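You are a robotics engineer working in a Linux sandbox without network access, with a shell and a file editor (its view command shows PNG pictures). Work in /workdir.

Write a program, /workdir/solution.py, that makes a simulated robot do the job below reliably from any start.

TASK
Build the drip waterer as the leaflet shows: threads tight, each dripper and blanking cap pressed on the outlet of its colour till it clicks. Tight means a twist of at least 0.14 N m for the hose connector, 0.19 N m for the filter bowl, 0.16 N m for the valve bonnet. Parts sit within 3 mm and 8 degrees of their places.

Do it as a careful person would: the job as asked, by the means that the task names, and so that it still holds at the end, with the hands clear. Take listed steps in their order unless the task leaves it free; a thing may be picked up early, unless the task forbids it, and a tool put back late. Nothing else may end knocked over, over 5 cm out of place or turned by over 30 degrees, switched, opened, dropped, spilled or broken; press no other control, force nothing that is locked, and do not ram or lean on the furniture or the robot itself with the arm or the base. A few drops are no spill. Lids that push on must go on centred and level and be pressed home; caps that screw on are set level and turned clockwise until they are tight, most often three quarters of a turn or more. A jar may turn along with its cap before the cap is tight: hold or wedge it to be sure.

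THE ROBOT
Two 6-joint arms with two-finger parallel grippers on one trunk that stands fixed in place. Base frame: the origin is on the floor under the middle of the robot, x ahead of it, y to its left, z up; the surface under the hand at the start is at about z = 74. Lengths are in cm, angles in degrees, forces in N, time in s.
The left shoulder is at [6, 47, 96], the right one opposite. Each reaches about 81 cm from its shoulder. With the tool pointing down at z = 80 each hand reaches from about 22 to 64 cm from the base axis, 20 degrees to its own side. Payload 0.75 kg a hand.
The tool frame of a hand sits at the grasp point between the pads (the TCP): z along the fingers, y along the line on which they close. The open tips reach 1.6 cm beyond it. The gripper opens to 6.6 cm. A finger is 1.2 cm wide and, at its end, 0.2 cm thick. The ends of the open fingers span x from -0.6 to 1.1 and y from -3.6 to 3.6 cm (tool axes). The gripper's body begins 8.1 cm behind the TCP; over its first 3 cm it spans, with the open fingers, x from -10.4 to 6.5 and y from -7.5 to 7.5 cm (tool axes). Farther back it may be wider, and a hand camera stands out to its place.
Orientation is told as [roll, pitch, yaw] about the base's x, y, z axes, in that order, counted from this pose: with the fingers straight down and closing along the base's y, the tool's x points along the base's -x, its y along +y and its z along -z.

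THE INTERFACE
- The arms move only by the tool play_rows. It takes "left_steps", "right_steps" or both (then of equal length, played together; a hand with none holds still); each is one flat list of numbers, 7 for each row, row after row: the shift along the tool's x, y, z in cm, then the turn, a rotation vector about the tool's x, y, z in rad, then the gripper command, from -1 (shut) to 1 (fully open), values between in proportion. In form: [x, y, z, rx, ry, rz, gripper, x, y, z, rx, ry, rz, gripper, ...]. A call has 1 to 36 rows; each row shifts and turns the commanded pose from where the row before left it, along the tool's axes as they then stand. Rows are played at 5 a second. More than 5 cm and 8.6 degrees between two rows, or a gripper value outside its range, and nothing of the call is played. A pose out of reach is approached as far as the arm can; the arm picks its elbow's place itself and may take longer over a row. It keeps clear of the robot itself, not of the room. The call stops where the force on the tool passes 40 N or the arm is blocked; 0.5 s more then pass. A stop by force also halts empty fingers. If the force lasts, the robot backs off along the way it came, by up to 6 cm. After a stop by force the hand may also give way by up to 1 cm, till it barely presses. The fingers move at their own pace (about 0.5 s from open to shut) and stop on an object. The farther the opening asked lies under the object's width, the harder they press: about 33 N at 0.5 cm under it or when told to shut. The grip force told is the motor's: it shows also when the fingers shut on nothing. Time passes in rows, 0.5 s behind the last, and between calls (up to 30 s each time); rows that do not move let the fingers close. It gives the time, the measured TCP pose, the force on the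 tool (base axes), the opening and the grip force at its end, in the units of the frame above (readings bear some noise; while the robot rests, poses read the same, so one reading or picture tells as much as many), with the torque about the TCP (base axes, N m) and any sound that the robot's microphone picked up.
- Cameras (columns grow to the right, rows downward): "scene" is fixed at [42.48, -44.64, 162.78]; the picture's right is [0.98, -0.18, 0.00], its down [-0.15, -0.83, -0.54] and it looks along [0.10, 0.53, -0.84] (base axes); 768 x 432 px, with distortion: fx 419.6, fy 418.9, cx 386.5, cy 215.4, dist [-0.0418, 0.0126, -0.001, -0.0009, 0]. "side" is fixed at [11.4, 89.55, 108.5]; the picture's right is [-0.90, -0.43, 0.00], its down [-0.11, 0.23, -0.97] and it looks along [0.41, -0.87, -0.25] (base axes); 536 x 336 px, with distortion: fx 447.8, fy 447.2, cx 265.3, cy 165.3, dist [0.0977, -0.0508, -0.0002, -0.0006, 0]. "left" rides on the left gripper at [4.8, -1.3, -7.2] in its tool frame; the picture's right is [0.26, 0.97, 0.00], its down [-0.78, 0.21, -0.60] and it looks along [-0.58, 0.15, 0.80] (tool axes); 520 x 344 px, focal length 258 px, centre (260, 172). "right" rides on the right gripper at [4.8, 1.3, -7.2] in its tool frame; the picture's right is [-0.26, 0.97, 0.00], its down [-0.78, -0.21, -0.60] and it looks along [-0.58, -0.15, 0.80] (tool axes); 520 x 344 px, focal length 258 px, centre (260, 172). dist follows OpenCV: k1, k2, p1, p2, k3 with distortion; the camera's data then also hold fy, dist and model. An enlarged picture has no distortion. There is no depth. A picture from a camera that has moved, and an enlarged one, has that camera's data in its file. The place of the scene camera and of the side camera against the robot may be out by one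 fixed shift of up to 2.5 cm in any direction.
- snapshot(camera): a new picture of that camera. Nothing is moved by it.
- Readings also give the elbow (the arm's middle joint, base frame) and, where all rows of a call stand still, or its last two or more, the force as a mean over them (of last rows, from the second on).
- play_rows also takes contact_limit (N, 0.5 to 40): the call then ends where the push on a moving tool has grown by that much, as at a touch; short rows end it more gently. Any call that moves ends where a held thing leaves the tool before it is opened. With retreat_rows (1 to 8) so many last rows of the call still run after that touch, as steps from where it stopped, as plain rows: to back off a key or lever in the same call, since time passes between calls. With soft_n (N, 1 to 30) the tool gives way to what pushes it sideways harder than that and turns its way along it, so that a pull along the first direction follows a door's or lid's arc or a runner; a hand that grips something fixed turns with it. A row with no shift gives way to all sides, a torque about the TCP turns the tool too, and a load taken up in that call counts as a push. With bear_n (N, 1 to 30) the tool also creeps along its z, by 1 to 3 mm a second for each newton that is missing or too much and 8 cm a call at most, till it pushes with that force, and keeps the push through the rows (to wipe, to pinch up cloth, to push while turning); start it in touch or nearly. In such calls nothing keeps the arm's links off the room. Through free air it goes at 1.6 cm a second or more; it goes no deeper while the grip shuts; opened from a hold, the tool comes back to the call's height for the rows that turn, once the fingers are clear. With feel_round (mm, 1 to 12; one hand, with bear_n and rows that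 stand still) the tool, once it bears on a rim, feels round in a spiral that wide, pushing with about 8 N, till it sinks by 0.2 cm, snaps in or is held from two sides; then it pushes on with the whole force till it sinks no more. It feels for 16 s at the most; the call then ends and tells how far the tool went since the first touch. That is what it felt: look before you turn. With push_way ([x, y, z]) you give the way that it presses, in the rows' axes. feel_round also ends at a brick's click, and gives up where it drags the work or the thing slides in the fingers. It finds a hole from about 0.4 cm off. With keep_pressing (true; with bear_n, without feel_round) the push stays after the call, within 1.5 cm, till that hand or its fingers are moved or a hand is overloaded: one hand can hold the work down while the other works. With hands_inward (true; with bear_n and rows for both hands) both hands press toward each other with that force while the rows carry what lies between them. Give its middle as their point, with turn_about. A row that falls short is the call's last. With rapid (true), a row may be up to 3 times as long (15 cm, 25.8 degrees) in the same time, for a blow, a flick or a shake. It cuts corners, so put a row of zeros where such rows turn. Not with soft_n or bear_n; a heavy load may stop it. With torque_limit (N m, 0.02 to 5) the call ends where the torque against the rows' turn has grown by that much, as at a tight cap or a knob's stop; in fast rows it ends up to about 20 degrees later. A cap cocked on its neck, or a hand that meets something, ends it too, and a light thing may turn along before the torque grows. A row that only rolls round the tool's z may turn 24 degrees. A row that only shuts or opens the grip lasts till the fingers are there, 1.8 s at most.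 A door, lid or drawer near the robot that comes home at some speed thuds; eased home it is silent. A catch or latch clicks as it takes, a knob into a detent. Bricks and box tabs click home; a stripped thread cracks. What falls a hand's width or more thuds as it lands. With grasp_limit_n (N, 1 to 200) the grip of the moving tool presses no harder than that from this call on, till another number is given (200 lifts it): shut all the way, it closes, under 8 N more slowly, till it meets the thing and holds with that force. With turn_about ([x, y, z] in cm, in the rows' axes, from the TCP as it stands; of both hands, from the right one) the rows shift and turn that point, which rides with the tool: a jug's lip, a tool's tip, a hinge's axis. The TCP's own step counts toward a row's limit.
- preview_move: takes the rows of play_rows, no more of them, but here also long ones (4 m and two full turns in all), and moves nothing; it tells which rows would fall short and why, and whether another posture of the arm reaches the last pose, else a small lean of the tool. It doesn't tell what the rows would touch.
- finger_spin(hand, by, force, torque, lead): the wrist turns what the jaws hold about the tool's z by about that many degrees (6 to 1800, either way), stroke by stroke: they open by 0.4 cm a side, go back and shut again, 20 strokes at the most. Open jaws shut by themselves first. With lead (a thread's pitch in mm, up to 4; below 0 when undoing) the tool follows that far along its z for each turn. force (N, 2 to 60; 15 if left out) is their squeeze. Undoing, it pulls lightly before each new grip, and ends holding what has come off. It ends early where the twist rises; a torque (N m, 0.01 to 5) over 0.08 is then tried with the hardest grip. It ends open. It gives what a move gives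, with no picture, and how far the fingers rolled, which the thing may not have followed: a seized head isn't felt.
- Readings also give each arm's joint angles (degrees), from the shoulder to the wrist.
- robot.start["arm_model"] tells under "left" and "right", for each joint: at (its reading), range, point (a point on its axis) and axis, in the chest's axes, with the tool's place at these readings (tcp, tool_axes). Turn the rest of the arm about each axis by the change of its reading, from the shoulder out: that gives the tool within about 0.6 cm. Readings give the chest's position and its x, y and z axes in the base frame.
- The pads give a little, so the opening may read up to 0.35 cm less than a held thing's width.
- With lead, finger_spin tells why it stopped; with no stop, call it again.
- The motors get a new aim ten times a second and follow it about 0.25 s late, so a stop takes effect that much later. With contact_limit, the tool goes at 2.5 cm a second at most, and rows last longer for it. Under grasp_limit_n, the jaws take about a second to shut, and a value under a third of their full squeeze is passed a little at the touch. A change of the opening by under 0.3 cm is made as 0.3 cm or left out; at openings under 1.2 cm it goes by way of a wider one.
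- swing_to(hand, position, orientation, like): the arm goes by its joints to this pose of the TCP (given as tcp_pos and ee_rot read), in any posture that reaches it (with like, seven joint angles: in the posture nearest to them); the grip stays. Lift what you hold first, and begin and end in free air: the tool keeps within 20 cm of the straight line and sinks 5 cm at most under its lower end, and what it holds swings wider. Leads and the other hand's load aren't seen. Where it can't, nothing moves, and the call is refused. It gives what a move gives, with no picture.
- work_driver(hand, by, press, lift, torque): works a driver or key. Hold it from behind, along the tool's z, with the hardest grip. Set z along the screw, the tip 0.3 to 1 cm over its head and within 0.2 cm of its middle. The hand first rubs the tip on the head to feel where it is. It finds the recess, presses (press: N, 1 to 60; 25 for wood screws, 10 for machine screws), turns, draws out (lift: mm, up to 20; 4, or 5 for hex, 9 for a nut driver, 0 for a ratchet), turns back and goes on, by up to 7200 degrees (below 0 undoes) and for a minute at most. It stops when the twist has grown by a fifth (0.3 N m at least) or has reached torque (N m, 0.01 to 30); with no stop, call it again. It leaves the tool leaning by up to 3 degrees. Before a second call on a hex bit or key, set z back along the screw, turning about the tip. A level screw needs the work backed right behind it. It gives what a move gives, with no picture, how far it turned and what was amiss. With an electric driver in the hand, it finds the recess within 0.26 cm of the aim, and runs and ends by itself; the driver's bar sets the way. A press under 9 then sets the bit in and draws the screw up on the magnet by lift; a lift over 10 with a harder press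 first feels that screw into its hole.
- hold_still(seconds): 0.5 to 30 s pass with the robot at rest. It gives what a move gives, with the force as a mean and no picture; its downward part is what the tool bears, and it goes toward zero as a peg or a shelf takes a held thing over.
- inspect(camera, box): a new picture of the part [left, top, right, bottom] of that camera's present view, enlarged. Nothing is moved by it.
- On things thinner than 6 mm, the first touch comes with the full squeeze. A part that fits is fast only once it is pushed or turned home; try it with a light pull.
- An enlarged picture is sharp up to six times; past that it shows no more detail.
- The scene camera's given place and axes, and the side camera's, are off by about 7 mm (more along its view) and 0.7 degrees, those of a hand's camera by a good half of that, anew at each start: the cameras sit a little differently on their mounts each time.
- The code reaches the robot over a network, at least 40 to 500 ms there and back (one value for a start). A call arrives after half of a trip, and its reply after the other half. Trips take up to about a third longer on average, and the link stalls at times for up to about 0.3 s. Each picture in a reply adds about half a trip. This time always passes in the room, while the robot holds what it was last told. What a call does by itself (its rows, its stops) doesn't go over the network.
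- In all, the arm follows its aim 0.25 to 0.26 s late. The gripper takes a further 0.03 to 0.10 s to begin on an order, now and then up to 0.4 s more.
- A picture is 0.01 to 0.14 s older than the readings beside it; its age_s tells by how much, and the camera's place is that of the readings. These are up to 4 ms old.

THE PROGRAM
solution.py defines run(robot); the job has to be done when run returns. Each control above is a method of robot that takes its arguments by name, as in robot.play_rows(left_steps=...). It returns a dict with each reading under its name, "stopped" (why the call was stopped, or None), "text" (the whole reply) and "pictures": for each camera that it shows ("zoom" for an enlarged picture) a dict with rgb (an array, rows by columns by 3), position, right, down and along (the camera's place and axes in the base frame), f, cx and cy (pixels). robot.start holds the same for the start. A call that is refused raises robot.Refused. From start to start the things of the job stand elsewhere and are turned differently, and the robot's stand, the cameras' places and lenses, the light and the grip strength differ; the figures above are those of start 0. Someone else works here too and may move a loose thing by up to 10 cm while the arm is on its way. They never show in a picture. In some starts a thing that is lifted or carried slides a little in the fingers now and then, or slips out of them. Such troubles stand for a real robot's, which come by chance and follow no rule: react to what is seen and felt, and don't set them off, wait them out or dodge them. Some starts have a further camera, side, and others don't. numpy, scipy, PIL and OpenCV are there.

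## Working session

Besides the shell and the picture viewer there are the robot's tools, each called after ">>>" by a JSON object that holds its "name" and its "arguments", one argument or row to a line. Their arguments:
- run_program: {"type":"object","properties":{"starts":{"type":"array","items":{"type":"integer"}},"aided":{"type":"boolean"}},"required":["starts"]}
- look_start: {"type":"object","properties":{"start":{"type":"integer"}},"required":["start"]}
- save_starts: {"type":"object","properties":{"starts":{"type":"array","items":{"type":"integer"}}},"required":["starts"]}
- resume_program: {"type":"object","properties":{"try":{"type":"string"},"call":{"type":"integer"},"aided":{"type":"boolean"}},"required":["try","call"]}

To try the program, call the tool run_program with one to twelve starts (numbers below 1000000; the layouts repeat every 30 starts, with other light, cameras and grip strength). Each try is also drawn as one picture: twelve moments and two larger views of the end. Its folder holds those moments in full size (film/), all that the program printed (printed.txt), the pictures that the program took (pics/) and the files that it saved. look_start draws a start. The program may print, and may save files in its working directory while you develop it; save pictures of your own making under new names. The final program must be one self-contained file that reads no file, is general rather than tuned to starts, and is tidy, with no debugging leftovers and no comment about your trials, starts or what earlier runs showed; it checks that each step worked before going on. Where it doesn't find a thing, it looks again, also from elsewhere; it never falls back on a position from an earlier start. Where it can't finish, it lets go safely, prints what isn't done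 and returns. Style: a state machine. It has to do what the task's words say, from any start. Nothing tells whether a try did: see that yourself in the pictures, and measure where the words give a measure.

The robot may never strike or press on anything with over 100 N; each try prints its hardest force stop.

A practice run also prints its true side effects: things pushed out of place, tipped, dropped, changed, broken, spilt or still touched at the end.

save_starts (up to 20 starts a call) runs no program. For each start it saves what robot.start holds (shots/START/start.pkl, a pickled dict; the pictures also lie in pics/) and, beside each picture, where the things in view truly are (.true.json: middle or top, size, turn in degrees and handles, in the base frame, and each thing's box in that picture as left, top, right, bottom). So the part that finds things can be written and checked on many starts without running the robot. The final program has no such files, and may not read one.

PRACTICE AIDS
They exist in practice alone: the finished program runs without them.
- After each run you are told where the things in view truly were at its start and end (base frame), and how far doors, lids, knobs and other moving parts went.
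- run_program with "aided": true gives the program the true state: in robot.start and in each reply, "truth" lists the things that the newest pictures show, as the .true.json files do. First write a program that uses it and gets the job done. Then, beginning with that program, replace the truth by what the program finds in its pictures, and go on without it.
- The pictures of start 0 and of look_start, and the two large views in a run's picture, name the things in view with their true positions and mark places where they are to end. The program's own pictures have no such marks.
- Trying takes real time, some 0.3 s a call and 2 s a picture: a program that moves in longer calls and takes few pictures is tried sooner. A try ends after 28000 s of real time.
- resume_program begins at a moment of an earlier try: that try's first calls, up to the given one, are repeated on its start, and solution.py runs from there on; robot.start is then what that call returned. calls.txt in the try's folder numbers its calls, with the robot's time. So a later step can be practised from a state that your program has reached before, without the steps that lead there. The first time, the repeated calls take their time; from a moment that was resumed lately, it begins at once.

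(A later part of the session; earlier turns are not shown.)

```bash
cd /workdir && wc -l src/*.py dev/*.py && cat dev/build.sh && cat src/a_geometry.py src/b_picture.py
```

```text
   109 src/a_geometry.py
   101 src/b_picture.py
   230 src/c_manifold.py
   157 src/d_parts.py
   337 src/e_arm.py
    68 src/f_calibration.py
   219 src/g_planning.py
   526 src/h_job.py
    10 dev/calls.py
    70 dev/common.py
    24 dev/fits.py
    11 dev/follow.py
    20 dev/geo.py
    50 dev/harness.py
    32 dev/lib0.py
    70 dev/lib1.py
    57 dev/load.py
    18 dev/mont.py
     5 dev/resume.py
    12 dev/show.py
     6 dev/startinfo.py
     4 dev/sub.py
    65 dev/trace.py
    12 dev/truth_eyes.py
  2213 total
#!/bin/bash
# build.sh [extra files...]: src + extras -> solution.py
cd /workdir; cat src/*.py "$@" > solution.py; python3 -m py_compile solution.py && wc -l solution.py
"""Builds the drip waterer of the leaflet with a two-armed robot.

Lengths are in cm, angles in rad and forces in N.  Poses are 4 x 4 matrices.
"""
import collections
import contextlib
import functools
import itertools

import cv2
import numpy as np
from scipy.spatial import ConvexHull
from scipy.spatial.transform import Rotation

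DEG = np.pi / 180
TABLE = 74.0
UP = np.array([0.0, 0.0, 1.0])
TOOL_DOWN = np.diag([-1.0, 1.0, -1.0])


# ---------------------------------------------------------------- geometry

def rot_x(a):
    c, s = np.cos(a), np.sin(a)
    return np.array([[1, 0, 0], [0, c, -s], [0, s, c]])


def rot_y(a):
    c, s = np.cos(a), np.sin(a)
    return np.array([[c, 0, s], [0, 1, 0], [-s, 0, c]])


def rot_z(a):
    c, s = np.cos(a), np.sin(a)
    return np.array([[c, -s, 0], [s, c, 0], [0, 0, 1]])


def turn(vector):
    return Rotation.from_rotvec(vector).as_matrix()


def turn_vector(matrix):
    return Rotation.from_matrix(matrix).as_rotvec()


def frame(rotation=None, position=(0, 0, 0)):
    pose = np.eye(4)
    if rotation is not None:
        pose[:3, :3] = rotation
    pose[:3, 3] = position
    return pose


def inverse(pose):
    return frame(pose[:3, :3].T, -pose[:3, :3].T @ pose[:3, 3])


def apply(pose, points):
    return np.asarray(points, float) @ pose[:3, :3].T + pose[:3, 3]


def step_pose(step):
    """The pose made of a shift step[:3] and a turn step[3:]."""
    return frame(turn(step[3:]), step[:3])


def pose_step(pose):
    return np.concatenate([pose[:3, 3], turn_vector(pose[:3, :3])])


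def shifted(pose, shift):
    return frame(pose[:3, :3], pose[:3, 3] + shift)


def norm(vector):
    return float(np.linalg.norm(vector))


def unit(vectors):
    vectors = np.asarray(vectors, float)
    return vectors / np.maximum(np.linalg.norm(vectors, axis=-1, keepdims=True), 1e-9)


def wrap(angle):
    return (angle + np.pi) % (2 * np.pi) - np.pi


def heading(vector):
    return float(np.arctan2(vector[1], vector[0]))


def angle_between(a, b):
    return float(np.arccos(np.clip(unit(a) @ unit(b), -1, 1)))


def turn_onto(a, b):
    """The smallest turn that takes direction a to direction b."""
    return turn(unit(np.cross(a, b)) * angle_between(a, b))


def circle(count):
    a = (np.arange(count) + 0.5) * 2 * np.pi / count
    return np.stack([np.cos(a), np.sin(a), 0 * a], -1)


def on_table(x, y, yaw=0.0):
    return frame(rot_z(yaw), (x, y, TABLE))


# ---------------------------------------------------------------- pictures

TONES = np.array([[0.2, 0.6, 0.4], [0.2, -0.6, 0.4], [0.2, 0.0, -0.8]], np.float32)


class Picture:
    """A picture with its pinhole model; points are given in the camera's frame."""

    def __init__(self, data):
        self.f, self.centre = float(data["f"]), np.array([data["cx"], data["cy"]]) - 0.5
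        self.rgb = np.ascontiguousarray(data["rgb"], np.uint8)
        if "dist" in data:
            seen = np.array([[self.f, 0, self.centre[0]], [0, data.get("fy", self.f), self.centre[1]], [0, 0, 1]])
            ideal = seen.copy()
            ideal[1, 1] = self.f
            self.rgb = cv2.undistort(self.rgb, seen, np.array(data["dist"], float), None, ideal)
        u, _, v = np.linalg.svd(np.array([data["right"], data["down"], data["along"]], float).T)
        self.pose = frame(u @ v, data["position"])
        self.size = np.array(self.rgb.shape[1::-1])
        self.colour = cv2.GaussianBlur(self.rgb.astype(np.float32), (0, 0), 0.6)
        self.value = self.colour.max(axis=2)
        self.tones = self.colour @ TONES
        self.hidden, self.solids = np.zeros(self.value.shape, np.uint8), []

    def project(self, points):
        return self.centre + self.f * points[..., :2] / np.maximum(points[..., 2:], 0.5)

    def rays(self, pixels):
        flat = (np.asarray(pixels, float) - self.centre) / self.f
        return np.concatenate([flat, np.ones_like(flat[..., :1])], -1)

    def hide(self, points, margin):
        """Marks the convex hull of the points as a thing in the way."""
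        self.solids.append(ConvexHull(points).equations)
        hull = cv2.convexHull(np.round(self.project(points)).astype(np.int32))
        cv2.fillConvexPoly(self.hidden, hull, 1)
        cv2.polylines(self.hidden, [hull], True, 1, max(1, int(round(2 * margin * self.f))))

    def shows(self, pixels, border=2):
        inside = np.all((pixels >= border) & (pixels <= self.size - 1 - border), axis=-1)
        spot = np.clip(np.round(pixels), 0, self.size - 1).astype(int)
        return inside & (self.hidden[spot[..., 1], spot[..., 0]] == 0)

    def sees(self, points):
        """Which points lie in view, with no marked thing before them."""
        pixels = self.project(points)
        seen = np.all((pixels >= 2) & (pixels <= self.size - 3), axis=-1) & (points[:, 2] > 2)
        for faces in self.solids:
            rate = points @ faces[:, :3].T
            crossing = -faces[:, 3] / np.where(np.abs(rate) < 1e-9, 1e-9, rate)
            enter, leave = np.where(rate < 0, crossing, 0).max(1), np.where(rate < 0, 1, crossing).min(1)
            seen &= enter > np.minimum(leave, 0.98)
        return seen


def sample(image, pixels):
    """Image values at a 2-d array of pixel positions."""
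    return cv2.remap(image, np.ascontiguousarray(pixels, np.float32), None, cv2.INTER_LINEAR,
                     borderMode=cv2.BORDER_REPLICATE)


def peak(scores, offsets):
    """Place and height of the maximum of each row, and whether it lies inside the row."""
    rows = np.arange(len(scores))
    best = scores.argmax(axis=1)
    mid = np.clip(best, 1, scores.shape[1] - 2)
    a, b, c = scores[rows, mid - 1], scores[rows, mid], scores[rows, mid + 1]
    fraction = np.clip(0.5 * (a - c) / np.minimum(a - 2 * b + c, -1e-9), -1, 1)
    return offsets[mid] + fraction * (offsets[1] - offsets[0]), b, best == mid


def normal_rows(picture, points, normals):
    """How the pixels move along their normals with a shift and a turn about the camera."""
    x, y, z = points.T
    by_shift = picture.f / z[:, None] * np.stack(
        [normals[:, 0], normals[:, 1], -(normals[:, 0] * x + normals[:, 1] * y) / z], -1)
    return np.hstack([by_shift, np.cross(points, by_shift)])


def image_normals(picture, points, tangents):
    along = unit(picture.project(points + 0.01 * tangents) - picture.project(points))
    return np.stack([along[:, 1], -along[:, 0]], -1)


def hits_cylinder(points, eye, centre, radius, top):
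    """Whether an upright cylinder stands between each point and the eye above it."""
    way = eye - points
    last = np.clip((top - points[:, 2]) / np.maximum(way[:, 2], 1e-6), 0, 1)
    start = points[:, :2] - centre
    t = np.clip(-(start * way[:, :2]).sum(1) / np.maximum((way[:, :2] ** 2).sum(1), 1e-9), 0, last)
    return (last > 0) & (np.linalg.norm(start + t[:, None] * way[:, :2], axis=1) < radius)


def hits_box(points, eye, low, high):
    way = eye - points
    way = np.where(np.abs(way) < 1e-9, 1e-9, way)
    a, b = (low - points) / way, (high - points) / way
    enter, leave = np.minimum(a, b).max(axis=1), np.maximum(a, b).min(axis=1)
    return (enter < leave) & (leave > 0) & (enter < 1)
```

```bash
cd /workdir && cat src/c_manifold.py src/d_parts.py
```

```text
# ---------------------------------------------------------------- the manifold
# Its frame: origin under the middle of the plate, x from the tap to the outlets, z up.

PLATE = np.array([[-17.5, -6.25, 0.25], [17.5, 6.25, 1.78]])
BLOCK = np.array([[2.4, -5.6, 0.0], [16.8, 5.6, 5.8]])
PIPE = np.array([[-15.0, -1.3, 0.0], [3.0, 1.3, 5.1]])
SEAT_Z, NECK_Z, POST_RADIUS = 5.8, 7.0, 0.4
PORTS = {"tap": (-14.8, 1.7, 1.0), "filter": (-8.0, 2.6, 1.87), "valve": (-1.2, 1.85, 1.28)}
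OUTLETS = [(x, y) for y in (2.6, -2.6) for x in (5.0, 9.6, 14.2)]
RING_RADIUS, RING_WIDTH = 1.495, 0.43

# Printed words (middle x, middle y, z, letter height), and the straight strokes of their letters.
WORDS = [("TAP", -14.8, -4.686, 1.83, 0.849), ("FILTER", -8.0, -4.686, 1.83, 0.849),
         ("VALVE", -1.2, -4.686, 1.83, 0.849), ("FERN", 5.0, 0.353, 5.83, 0.587),
         ("SHUT", 9.6, 0.353, 5.83, 0.587), ("BASIL", 14.2, 0.353, 5.83, 0.584),
         ("SHUT", 5.0, -4.847, 5.83, 0.587), ("POTHOS", 9.6, -4.847, 5.83, 0.55),
         ("CACTUS", 14.2, -4.847, 5.83, 0.55)]
STEM = (0.2, 0.1, 0.2, 0.9)
LETTERS = {
    "A": (1.050, [(0.19, 0.15, 0.40, 0.75), (0.86, 0.15, 0.65, 0.75)]),
    "B": (1.050, [STEM, (0.35, 0.08, 0.65, 0.08), (0.35, 0.92, 0.6, 0.92)]),
    "C": (1.050, [(0.165, 0.35, 0.165, 0.65)]),
    "E": (0.969, [STEM, (0.4, 0.08, 0.85, 0.08), (0.4, 0.92, 0.82, 0.92)]),
    "F": (0.888, [STEM, (0.4, 0.92, 0.77, 0.92)]),
    "H": (1.050, [STEM, (0.85, 0.1, 0.85, 0.9), (0.38, 0.51, 0.67, 0.51)]),
    "I": (0.404, [STEM]),
    "L": (0.888, [STEM, (0.4, 0.08, 0.77, 0.08)]),
    "N": (1.050, [(0.19, 0.1, 0.19, 0.55), (0.86, 0.45, 0.86, 0.9)]),
    "O": (1.131, [(0.165, 0.35, 0.165, 0.65), (0.965, 0.35, 0.965, 0.65)]),
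    "P": (0.969, [STEM, (0.35, 0.92, 0.6, 0.92)]),
    "R": (1.050, [STEM, (0.35, 0.92, 0.65, 0.92)]),
    "S": (0.969, []),
    "T": (0.888, [(0.444, 0.1, 0.444, 0.75), (0.08, 0.92, 0.8, 0.92)]),
    "U": (1.050, [(0.19, 0.35, 0.19, 0.9), (0.85, 0.35, 0.85, 0.9)]),
    "V": (0.969, [(0.16, 0.85, 0.35, 0.33), (0.81, 0.85, 0.62, 0.33)]),
}
KERNED = ("TA", "LT", "VA", "LV")


def printed_lines():
    """Points, tangents and widths of the bright lines printed on the manifold."""
    points, tangents, widths = [], [], []
    for word, x, y, z, height in WORDS:
        pen, strokes = 0.0, []
        for i, letter in enumerate(word):
            advance, shape = LETTERS[letter]
            strokes += [np.add(stroke, (pen, 0, pen, 0)) for stroke in shape]
            pen += advance - (0.108 if word[i:i + 2] in KERNED else 0)
        for stroke in strokes:
            a, b = (np.append((end - (pen / 2, 0.5)) * height + (x, y), z) for end in (stroke[:2], stroke[2:]))
            count = int(np.ceil(norm(b - a) / 0.22))
            for t in (np.arange(count) + 0.5) / count:
                points.append(a + t * (b - a))
                tangents.append(unit(b - a))
                widths.append(0.2 * height)
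    for x, y in OUTLETS:
        for way in circle(28):
            points.append(way * RING_RADIUS + (x, y, 5.83))
            tangents.append(np.cross(UP, way))
            widths.append(RING_WIDTH)
    return np.array(points), np.array(tangents), np.array(widths)


def plate_border():
    """Points on the plate's border at table height, with their outward directions."""
    points, outward = [], []
    for axis in (0, 1):
        for sign in (-1, 1):
            for t in np.arange(PLATE[0, 1 - axis] + 0.6, PLATE[1, 1 - axis] - 0.5, 0.7):
                point, way = np.zeros(3), np.zeros(3)
                point[axis], point[1 - axis], way[axis] = sign * PLATE[1, axis], t, sign
                points.append(point)
                outward.append(way)
    return np.array(points), np.array(outward)


LINE_POINTS, LINE_TANGENTS, LINE_WIDTHS = printed_lines()
BORDER_POINTS, BORDER_OUTWARD = plate_border()
BODY_CYLINDERS = ([((x, 0), radius, SEAT_Z) for x, radius, _ in PORTS.values()]
                  + [((x, 0), radius, NECK_Z) for x, _, radius in PORTS.values()]
                  + [(outlet, POST_RADIUS, NECK_Z) for outlet in OUTLETS])


def unblocked(points, eye, mounted):
    """Which points the eye sees past the manifold's body and the (centre, radius, top) cylinders on it."""
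    blocked = hits_box(points, eye, *BLOCK) | hits_box(points, eye, *PIPE)
    for centre, radius, top in BODY_CYLINDERS + list(mounted):
        blocked |= hits_cylinder(points, eye, centre, radius + 0.15, top)
    return ~blocked


def plate_outline(eye, mounted):
    """The visible outline of the plate: its lower edge on the sides that face the eye, else its upper edge."""
    sight = unit(eye - BORDER_POINTS)
    facing = (sight * BORDER_OUTWARD).sum(1)
    side_on = np.sqrt(facing ** 2 + sight[:, 2] ** 2)
    bevel = 0.2
    levels = np.where(facing > 0, PLATE[0, 2] + bevel, PLATE[1, 2] - bevel)
    points = BORDER_POINTS - bevel * BORDER_OUTWARD + levels[:, None] * UP
    points = points + bevel * (sight[:, 2:] * BORDER_OUTWARD - facing[:, None] * UP) / side_on[:, None]
    keep = unblocked(points, eye, mounted) & unblocked(points + 0.5 * BORDER_OUTWARD, eye, mounted)
    return points[keep], BORDER_OUTWARD[keep]


def search_manifold(picture, guess, covariance, mounted):
    """Coarse manifold poses in the camera's frame: an annealed random search about the guess."""
    eye = inverse(guess)[:3, 3]
    bright = LINE_POINTS[unblocked(LINE_POINTS, eye, mounted)][::2]
    border, outward = plate_outline(eye, mounted)
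    points = apply(guess, np.vstack([bright, border - 0.45 * outward, border + 0.45 * outward]))
    cuts = np.cumsum([len(bright), len(border)])
    scale = picture.f / norm(eye)
    size = int(0.9 * scale) | 1
    ground = cv2.morphologyEx(picture.value, cv2.MORPH_OPEN, np.ones((size, size), np.uint8))
    level = 0.5 * np.percentile(picture.value[picture.hidden == 0], 90)
    dark = np.clip((level - ground) / (0.3 * level) + 0.5, 0, 1).astype(np.float32)
    lines = (np.clip((picture.value - ground) / (0.8 * level) - 0.2, 0, 1) * dark).astype(np.float32)
    shown = (picture.hidden == 0).astype(np.float32)
    random = np.random.default_rng(0)
    root = np.linalg.cholesky(covariance)
    draws = random.normal(size=(2500, 6)) * 1.2
    draws[0] = 0
    for stage, blur in enumerate((0.7, 0.6, 0.5, 0.4, 0.3, 0.25, 0.2, 0.15, 0.12, 0.1)):
        maps = [np.pad(cv2.GaussianBlur(m * shown, (0, 0), blur * scale), 1) for m in (lines, dark - 0.5)]
        steps = draws @ root.T
        moved = np.einsum("kij,nj->kni", Rotation.from_rotvec(steps[:, 3:]).as_matrix(), points) + steps[:, None, :3]
        on_lines, inside, outside = np.split(picture.project(moved) + 1, cuts, axis=1)
        scores = 3 * sample(maps[0], on_lines).sum(1) - 0.5 * (draws ** 2).sum(1)
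        if len(border):
            scores += sample(maps[1], inside).sum(1) - sample(maps[1], outside).sum(1)
        elite = draws[np.argsort(-scores)[:40]]
        spread = np.cov(elite.T) * 0.4 + np.eye(6) * (0.1 * blur) ** 2
        draws = np.vstack([elite, np.repeat(elite, 15, 0) + random.multivariate_normal(np.zeros(6), spread, 600)])
    return step_pose(root @ elite[0]) @ guess


def manifold_marks(picture, pose, mounted, reach):
    """Finds the printed lines and the plate's outline within reach (cm) of where the pose puts them.

    Gives the model points, the image normals, the pixels found, their weights, which of them are
    printed lines, and the number of line points that should have shown."""
    eye = inverse(pose)[:3, 3]
    free = unblocked(LINE_POINTS, eye, mounted)
    border, outward = plate_outline(eye, mounted)
    model = np.vstack([LINE_POINTS[free], border])
    across = np.vstack([np.cross(LINE_TANGENTS[free], UP), outward]) @ pose[:3, :3].T
    widths = np.concatenate([LINE_WIDTHS[free], np.full(len(border), 0.2)])
    is_line = np.arange(len(model)) < free.sum()
    points = apply(pose, model)
    pixels = picture.project(points)
    normals = image_normals(picture, points, np.cross(pose[:3, 2], across))
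    per_cm = ((picture.project(points + 0.01 * across) - pixels) * normals).sum(1) * 100
    normals, per_cm = normals * np.sign(per_cm)[:, None], np.abs(per_cm)
    flank = np.maximum(widths * per_cm, 1.6)
    keep = (picture.shows(pixels + normals * flank[:, None]) & picture.shows(pixels - normals * flank[:, None])
            & (points[:, 2] > 3) & (widths * per_cm > 0.9))
    model, pixels, normals, per_cm, flank, is_line = (a[keep] for a in (model, pixels, normals, per_cm, flank, is_line))
    if not len(model):
        return model, normals, pixels, per_cm, is_line, 0
    offsets = np.linspace(-1, 1, 21)
    span = np.maximum(reach * per_cm, 1.5)

    def profile(shift):
        distance = offsets * span[:, None] + (shift * flank)[:, None]
        return sample(picture.value, pixels[:, None] + distance[..., None] * normals[:, None])

    left, right = profile(-1), profile(1)
    middle = (profile(-0.4) + profile(0) + profile(0.4)) / 3
    scores = np.where(is_line[:, None], middle - (left + right) / 2, (profile(0.5) - profile(-0.5)))
    place, height, inner = peak(scores, offsets)
    best = np.arange(len(model)), scores.argmax(axis=1)
    clear = np.where(is_line, (middle - np.maximum(left, right))[best] > 0.3 * height, left[best] < 0.6 * right[best])
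    good = inner & clear & (height > 12)
    weights = np.where(is_line, 1.0, 0.3) / (0.3 + 0.012 * per_cm) ** 2
    found = pixels + (place * span)[:, None] * normals
    return model[good], normals[good], found[good], weights[good], is_line[good], int(is_line.sum())


def fit_manifold(pictures, guess, covariance, mounted=(), start=None):
    """The manifold's pose in the camera's frame, its information matrix and the share of lines found."""
    pose = guess if start is None else start
    prior = np.linalg.inv(covariance)
    information, matched, expected = np.zeros((6, 6)), 0, 0
    for reach in (0.35, 0.25, 0.15, 0.1, 0.1):
        marks = [manifold_marks(picture, pose, mounted, reach) for picture in pictures]
        for _ in range(3):
            information, pull, matched = np.zeros((6, 6)), np.zeros(6), 0
            for picture, (model, normals, found, weights, is_line, _) in zip(pictures, marks):
                points = apply(pose, model)
                miss = ((found - picture.project(points)) * normals).sum(1)
                rows = normal_rows(picture, points, normals)
                tolerance = 0.25 * reach * picture.f / points[:, 2] + 0.15
                robust = weights / (1 + (miss / tolerance) ** 2) ** 2
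                information += rows.T @ (rows * robust[:, None])
                pull += rows.T @ (miss * robust)
                matched += int((is_line & (np.abs(miss) < 1.5 * tolerance)).sum())
            pull -= prior @ pose_step(pose @ inverse(guess))
            pose = step_pose(np.linalg.solve(information + prior, pull)) @ pose
        expected = sum(mark[5] for mark in marks)
    return pose, information, matched, expected




def spot_manifold(picture):
    """The middle and the long way of the dark oblong on the table, or None where the picture shows none."""
    xs, ys = np.arange(20, 95, 0.5), np.arange(-35, 60, 0.5)
    grid = np.stack(np.meshgrid(xs, ys, [TABLE + 3], indexing="ij"), -1)[:, :, 0]
    pixels = picture.project(apply(inverse(picture.pose), grid))
    shown, value = picture.shows(pixels), sample(picture.value, pixels)
    dark = np.where(value < 0.5 * np.percentile(value[shown], 75), 1.0, -1.0) * shown
    near = np.stack(np.meshgrid(*[np.arange(-23, 23.1, 0.5)] * 2, [0], indexing="ij"), -1)[:, :, 0]
    best, place = 0.0, None
    for yaw in np.arange(-180, 0, 4) * DEG:
        beyond = (np.abs(near @ rot_z(yaw)) - PLATE[1])[..., :2].max(-1)
        scores = cv2.filter2D(dark, -1, (beyond < 0) - 1.0 * ((beyond > 1) & (beyond < 4)), borderType=0)
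        i, j = np.unravel_index(scores.argmax(), scores.shape)
        if scores[i, j] > max(best, 0.8 * (beyond < 0).sum()):
            best, place = scores[i, j], (xs[i], ys[j], yaw)
    return place


def ring_colours(picture, pose, mounted):
    """The colours that the picture shows on each outlet's ring."""
    eye, colours = inverse(pose)[:3, 3], []
    for outlet in OUTLETS:
        points = circle(24) * RING_RADIUS + (*outlet, SEAT_Z)
        pixels = picture.project(apply(pose, points))
        colours.append(sample(picture.colour, pixels[None])[0][picture.shows(pixels) & unblocked(points, eye, mounted)])
    return colours

# ---------------------------------------------------------------- the parts
# A part's frame: origin in the middle of its foot, z along its axis.

class Kind:
    """A kind of part: a stack of (radius, top, colour) cylinders, and how it is gripped."""

    def __init__(self, name, stack, bore, tips, squeeze):
        self.name, self.bore, self.tips, self.squeeze = name, bore, tips, squeeze
        self.radii = np.array([layer[0] for layer in stack])
        self.levels = np.array([0.0] + [layer[1] for layer in stack])
        self.colours = [layer[2] for layer in stack]
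        self.radius, self.height = self.radii.max(), self.levels[-1]

    def layers(self):
        return zip(self.radii, self.levels[:-1], self.levels[1:], self.colours)

    def hull(self):
        return np.vstack([circle(12) * radius + level * UP for radius, *levels, _ in self.layers() for level in levels])

    def hides(self, points, eye):
        """Whether the part stands between each point and the eye."""
        way = eye - points
        rise = np.where(np.abs(way[:, 2]) < 1e-6, 1e-6, way[:, 2])
        nearest = -(points[:, :2] * way[:, :2]).sum(1) / np.maximum((way[:, :2] ** 2).sum(1), 1e-9)
        hidden = np.zeros(len(points), bool)
        for radius, low, high, _ in self.layers():
            ends = np.clip(np.sort([(low + 0.01 - points[:, 2]) / rise, (high - 0.01 - points[:, 2]) / rise], 0), 0, 1)
            closest = points[:, :2] + np.clip(nearest, *ends)[:, None] * way[:, :2]
            hidden |= (ends[1] > ends[0]) & (np.linalg.norm(closest, axis=1) < radius - 0.01)
        return hidden

    def edges(self, eye, spacing=0.16):
        """Points and tangents on the rims, colour borders and flanks that the eye sees."""
        rims = [(self.radii[0], 0.0), (self.radii[-1], self.height)]
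        rims += [(self.bore, self.height)] if self.bore else []
        rims += [(max(self.radii[k - 1:k + 1]), self.levels[k]) for k in range(1, len(self.radii))]
        points, tangents = [], []
        for radius, level in rims:
            ways = circle(int(2 * np.pi * radius / spacing))
            points.append(ways * radius + level * UP)
            tangents.append(np.cross(UP, ways))
        for radius, low, high, _ in self.layers():
            if norm(eye[:2]) > 1.5 * radius:
                levels = np.arange(low + spacing, high - spacing / 2, spacing)[:, None]
                for side in (-1, 1):
                    angle = heading(eye) + side * np.arccos(radius / norm(eye[:2]))
                    points.append(radius * rot_z(angle)[:, 0] + levels * UP)
                    tangents.append(np.tile(UP, (len(levels), 1)))
        points, tangents = np.vstack(points), np.vstack(tangents)
        seen = ~self.hides(points, eye)
        return points[seen], tangents[seen]


SCREEN = Kind("filter screen", [(1.35, 0.57, "white"), (1.32, 2.3, "slate"), (1.35, 2.87, "white"),
                                (1.32, 4.63, "slate"), (1.37, 5.2, "white")], 1.13, 2.8, 14)
BOWL = Kind("filter bowl", [(2.41, 5.98, "teal"), (2.24, 6.2, "teal")], 0, 3.4, 25)
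PISTON = Kind("valve piston", [(0.83, 0.37, "brass"), (0.88, 0.67, "black"), (0.86, 2.39, "brass"),
                               (0.39, 3.28, "brass"), (0.3, 3.4, "brass")], 0, 1.45, 16)
SPRING = Kind("valve spring", [(0.68, 1.9, "steel")], 0.53, 0.7, 8)
BONNET = Kind("valve bonnet", [(1.815, 4.9, "grey"), (1.63, 5.1, "grey")], 0, 3.2, 25)
CONNECTOR = Kind("hose connector", [(1.62, 1.7, "orange"), (1.45, 1.9, "orange"), (0.79, 2.7, "orange"),
                                    (0.98, 2.9, "orange"), (0.79, 3.62, "orange"), (0.88, 3.82, "black"),
                                    (0.8, 4.18, "orange"), (0.72, 4.3, "orange")], 0.43, 0.6, 25)
DRIPPERS = {colour: Kind(colour + " dripper", [(1.22, 1.8, colour), (1.04, 2.0, colour), (0.3, 2.95, colour),
                                               (0.2, 3.1, colour)], 0, 0.65, 200)
            for colour in ("red", "green", "yellow", "blue")}
CAP = Kind("blanking cap", [(0.98, 1.6, "white"), (0.78, 1.8, "white")], 0, 0.55, 200)
LEFT_KINDS = [SCREEN, BOWL, PISTON, SPRING, BONNET, CONNECTOR]
RIGHT_KINDS = [*DRIPPERS.values(), CAP]


def visible_edges(picture, kind, pose):
    """The edges of a part (its pose in the camera's frame) that the picture can show."""
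    points, tangents = kind.edges(inverse(pose)[:3, 3])
    keep = picture.sees(apply(pose, points))
    return points[keep], tangents[keep]


def edge_field(picture, pose, kind, margin):
    """Thin edges about a part as doubled-angle vectors, with the corner of that cut-out."""
    middle = apply(pose, kind.height / 2 * UP)
    half = (np.hypot(kind.radius, kind.height / 2) + margin) * picture.f / max(middle[2], 3) * 1.3
    low = np.clip(picture.project(middle) - half, 0, picture.size - 8).astype(int)
    high = np.clip(picture.project(middle) + half, low + 8, picture.size).astype(int)
    scale = picture.f / max(middle[2], 3)
    tones = cv2.GaussianBlur(picture.tones[low[1]:high[1], low[0]:high[0]], (0, 0), max(0.4, 0.025 * scale))
    dx, dy = (cv2.Sobel(tones, cv2.CV_32F, *order, scale=0.125) for order in ((1, 0), (0, 1)))
    field = np.dstack([(dx * dx - dy * dy).sum(2), 2 * (dx * dy).sum(2)])
    energy = np.linalg.norm(field, axis=2)
    around = cv2.dilate(energy, np.ones((max(3, int(0.1 * scale) | 1),) * 2, np.uint8))
    return field / (around + (80 / max(scale, 20)) ** 2)[..., None], low, scale


def search_part(picture, kind, guess, modes):
    """Coarse weights of the modes (steps of one standard deviation in the part's frame) that fit the picture."""
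    points, tangents = visible_edges(picture, kind, guess)
    if len(points) < 10:
        return np.zeros(len(modes))
    spread = np.linalg.norm(modes[:, :3], axis=1).max()
    field, corner, scale = edge_field(picture, guess, kind, 3 * spread)
    random = np.random.default_rng(0)
    draws = random.normal(size=(1200, len(modes))) * 1.2
    draws[0] = 0
    for blur in np.geomspace(np.clip(0.35 * spread, 0.06, 0.2), 0.035, 5):
        soft = np.pad(cv2.GaussianBlur(field, (0, 0), max(blur * scale, 0.5)) * (blur / 0.035) ** 0.7,
                      ((1, 1), (1, 1), (0, 0)))
        steps = draws @ modes
        turns = guess[:3, :3] @ Rotation.from_rotvec(steps[:, 3:]).as_matrix()
        moved = points @ turns.transpose(0, 2, 1) + apply(guess, steps[:, :3])[:, None]
        pixels = picture.project(moved)
        along = unit(picture.project(moved + 0.01 * tangents @ turns.transpose(0, 2, 1)) - pixels)
        found = sample(soft, pixels - corner + 1)
        match = found[..., 0] * (along[..., 1] ** 2 - along[..., 0] ** 2) - 2 * found[..., 1] * along.prod(-1)
        elite = draws[np.argsort(0.5 * (draws ** 2).sum(1) - 60 * match.mean(1))[:25]]
        scatter = 0.3 * np.cov(elite.T) + np.diag((0.4 * blur / np.abs(modes * (1, 1, 1, 2, 2, 2)).max(1)).clip(0, 0.3) ** 2)
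        draws = np.vstack([elite, np.repeat(elite, 12, 0) + random.multivariate_normal(0 * elite[0], scatter, 300)])
    return elite[0]


def part_marks(picture, kind, pose, reach):
    """The part's edge points, their image normals and how far (cm) the picture's edges lie off them."""
    model, tangents = visible_edges(picture, kind, pose)
    if len(model) < 10:
        return np.zeros((0, 3)), np.zeros((0, 2)), np.zeros((0, 2)), np.zeros(0, bool)
    points = apply(pose, model)
    pixels, normals = picture.project(points), image_normals(picture, points, tangents @ pose[:3, :3].T)
    scale = picture.f / points[:, 2]
    offsets, span, flank = np.linspace(-1, 1, 15), np.maximum(reach * scale, 1.6), np.maximum(0.03 * scale, 0.8)
    places = pixels[:, None] + (offsets * span[:, None])[..., None] * normals[:, None]
    across, along = (normals * flank[:, None])[:, None], (normals[:, ::-1] * (-1, 1) * 0.05 * scale[:, None])[:, None]
    step = sum(sample(picture.tones, places + k * along + across) - sample(picture.tones, places + k * along - across)
               for k in (-1, 0, 1)) / 3
    place, height, inner = peak(np.linalg.norm(step, axis=2) * (1 - 0.3 * offsets ** 2), offsets)
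    return model, normals, pixels + (place * span)[:, None] * normals, inner & (height > 4)


def fit_part(picture, kind, guess, modes):
    """The part's pose in the camera's frame, and the share of its edges that the picture bears out."""
    weights, support = search_part(picture, kind, guess, modes), 0.0
    for reach in (0.12, 0.09, 0.07, 0.06):
        model, normals, found, good = part_marks(picture, kind, guess @ step_pose(weights @ modes), reach)
        if not len(model):
            return guess, 0.0
        for _ in range(3):
            pose = guess @ step_pose(weights @ modes)
            points = apply(pose, model)
            scale = picture.f / points[:, 2]
            miss = ((found - picture.project(points)) * normals).sum(1) / scale
            by_shift = normal_rows(picture, points, normals)[:, :3] / scale[:, None] @ pose[:3, :3]
            rows = np.hstack([by_shift, np.cross(model, by_shift)]) @ modes.T
            tolerance = np.maximum(0.45 * reach, 0.6 / scale)
            trust = good / (1 + (miss / tolerance) ** 2) ** 2 / (2 * tolerance) ** 2
            weights = weights + np.linalg.solve(rows.T @ (rows * trust[:, None]) + np.eye(len(modes)),
                                                rows.T @ (miss * trust) - weights)
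            support = float(np.mean(good & (np.abs(miss) < 1.3 * tolerance)))
    return guess @ step_pose(weights @ modes), support
```

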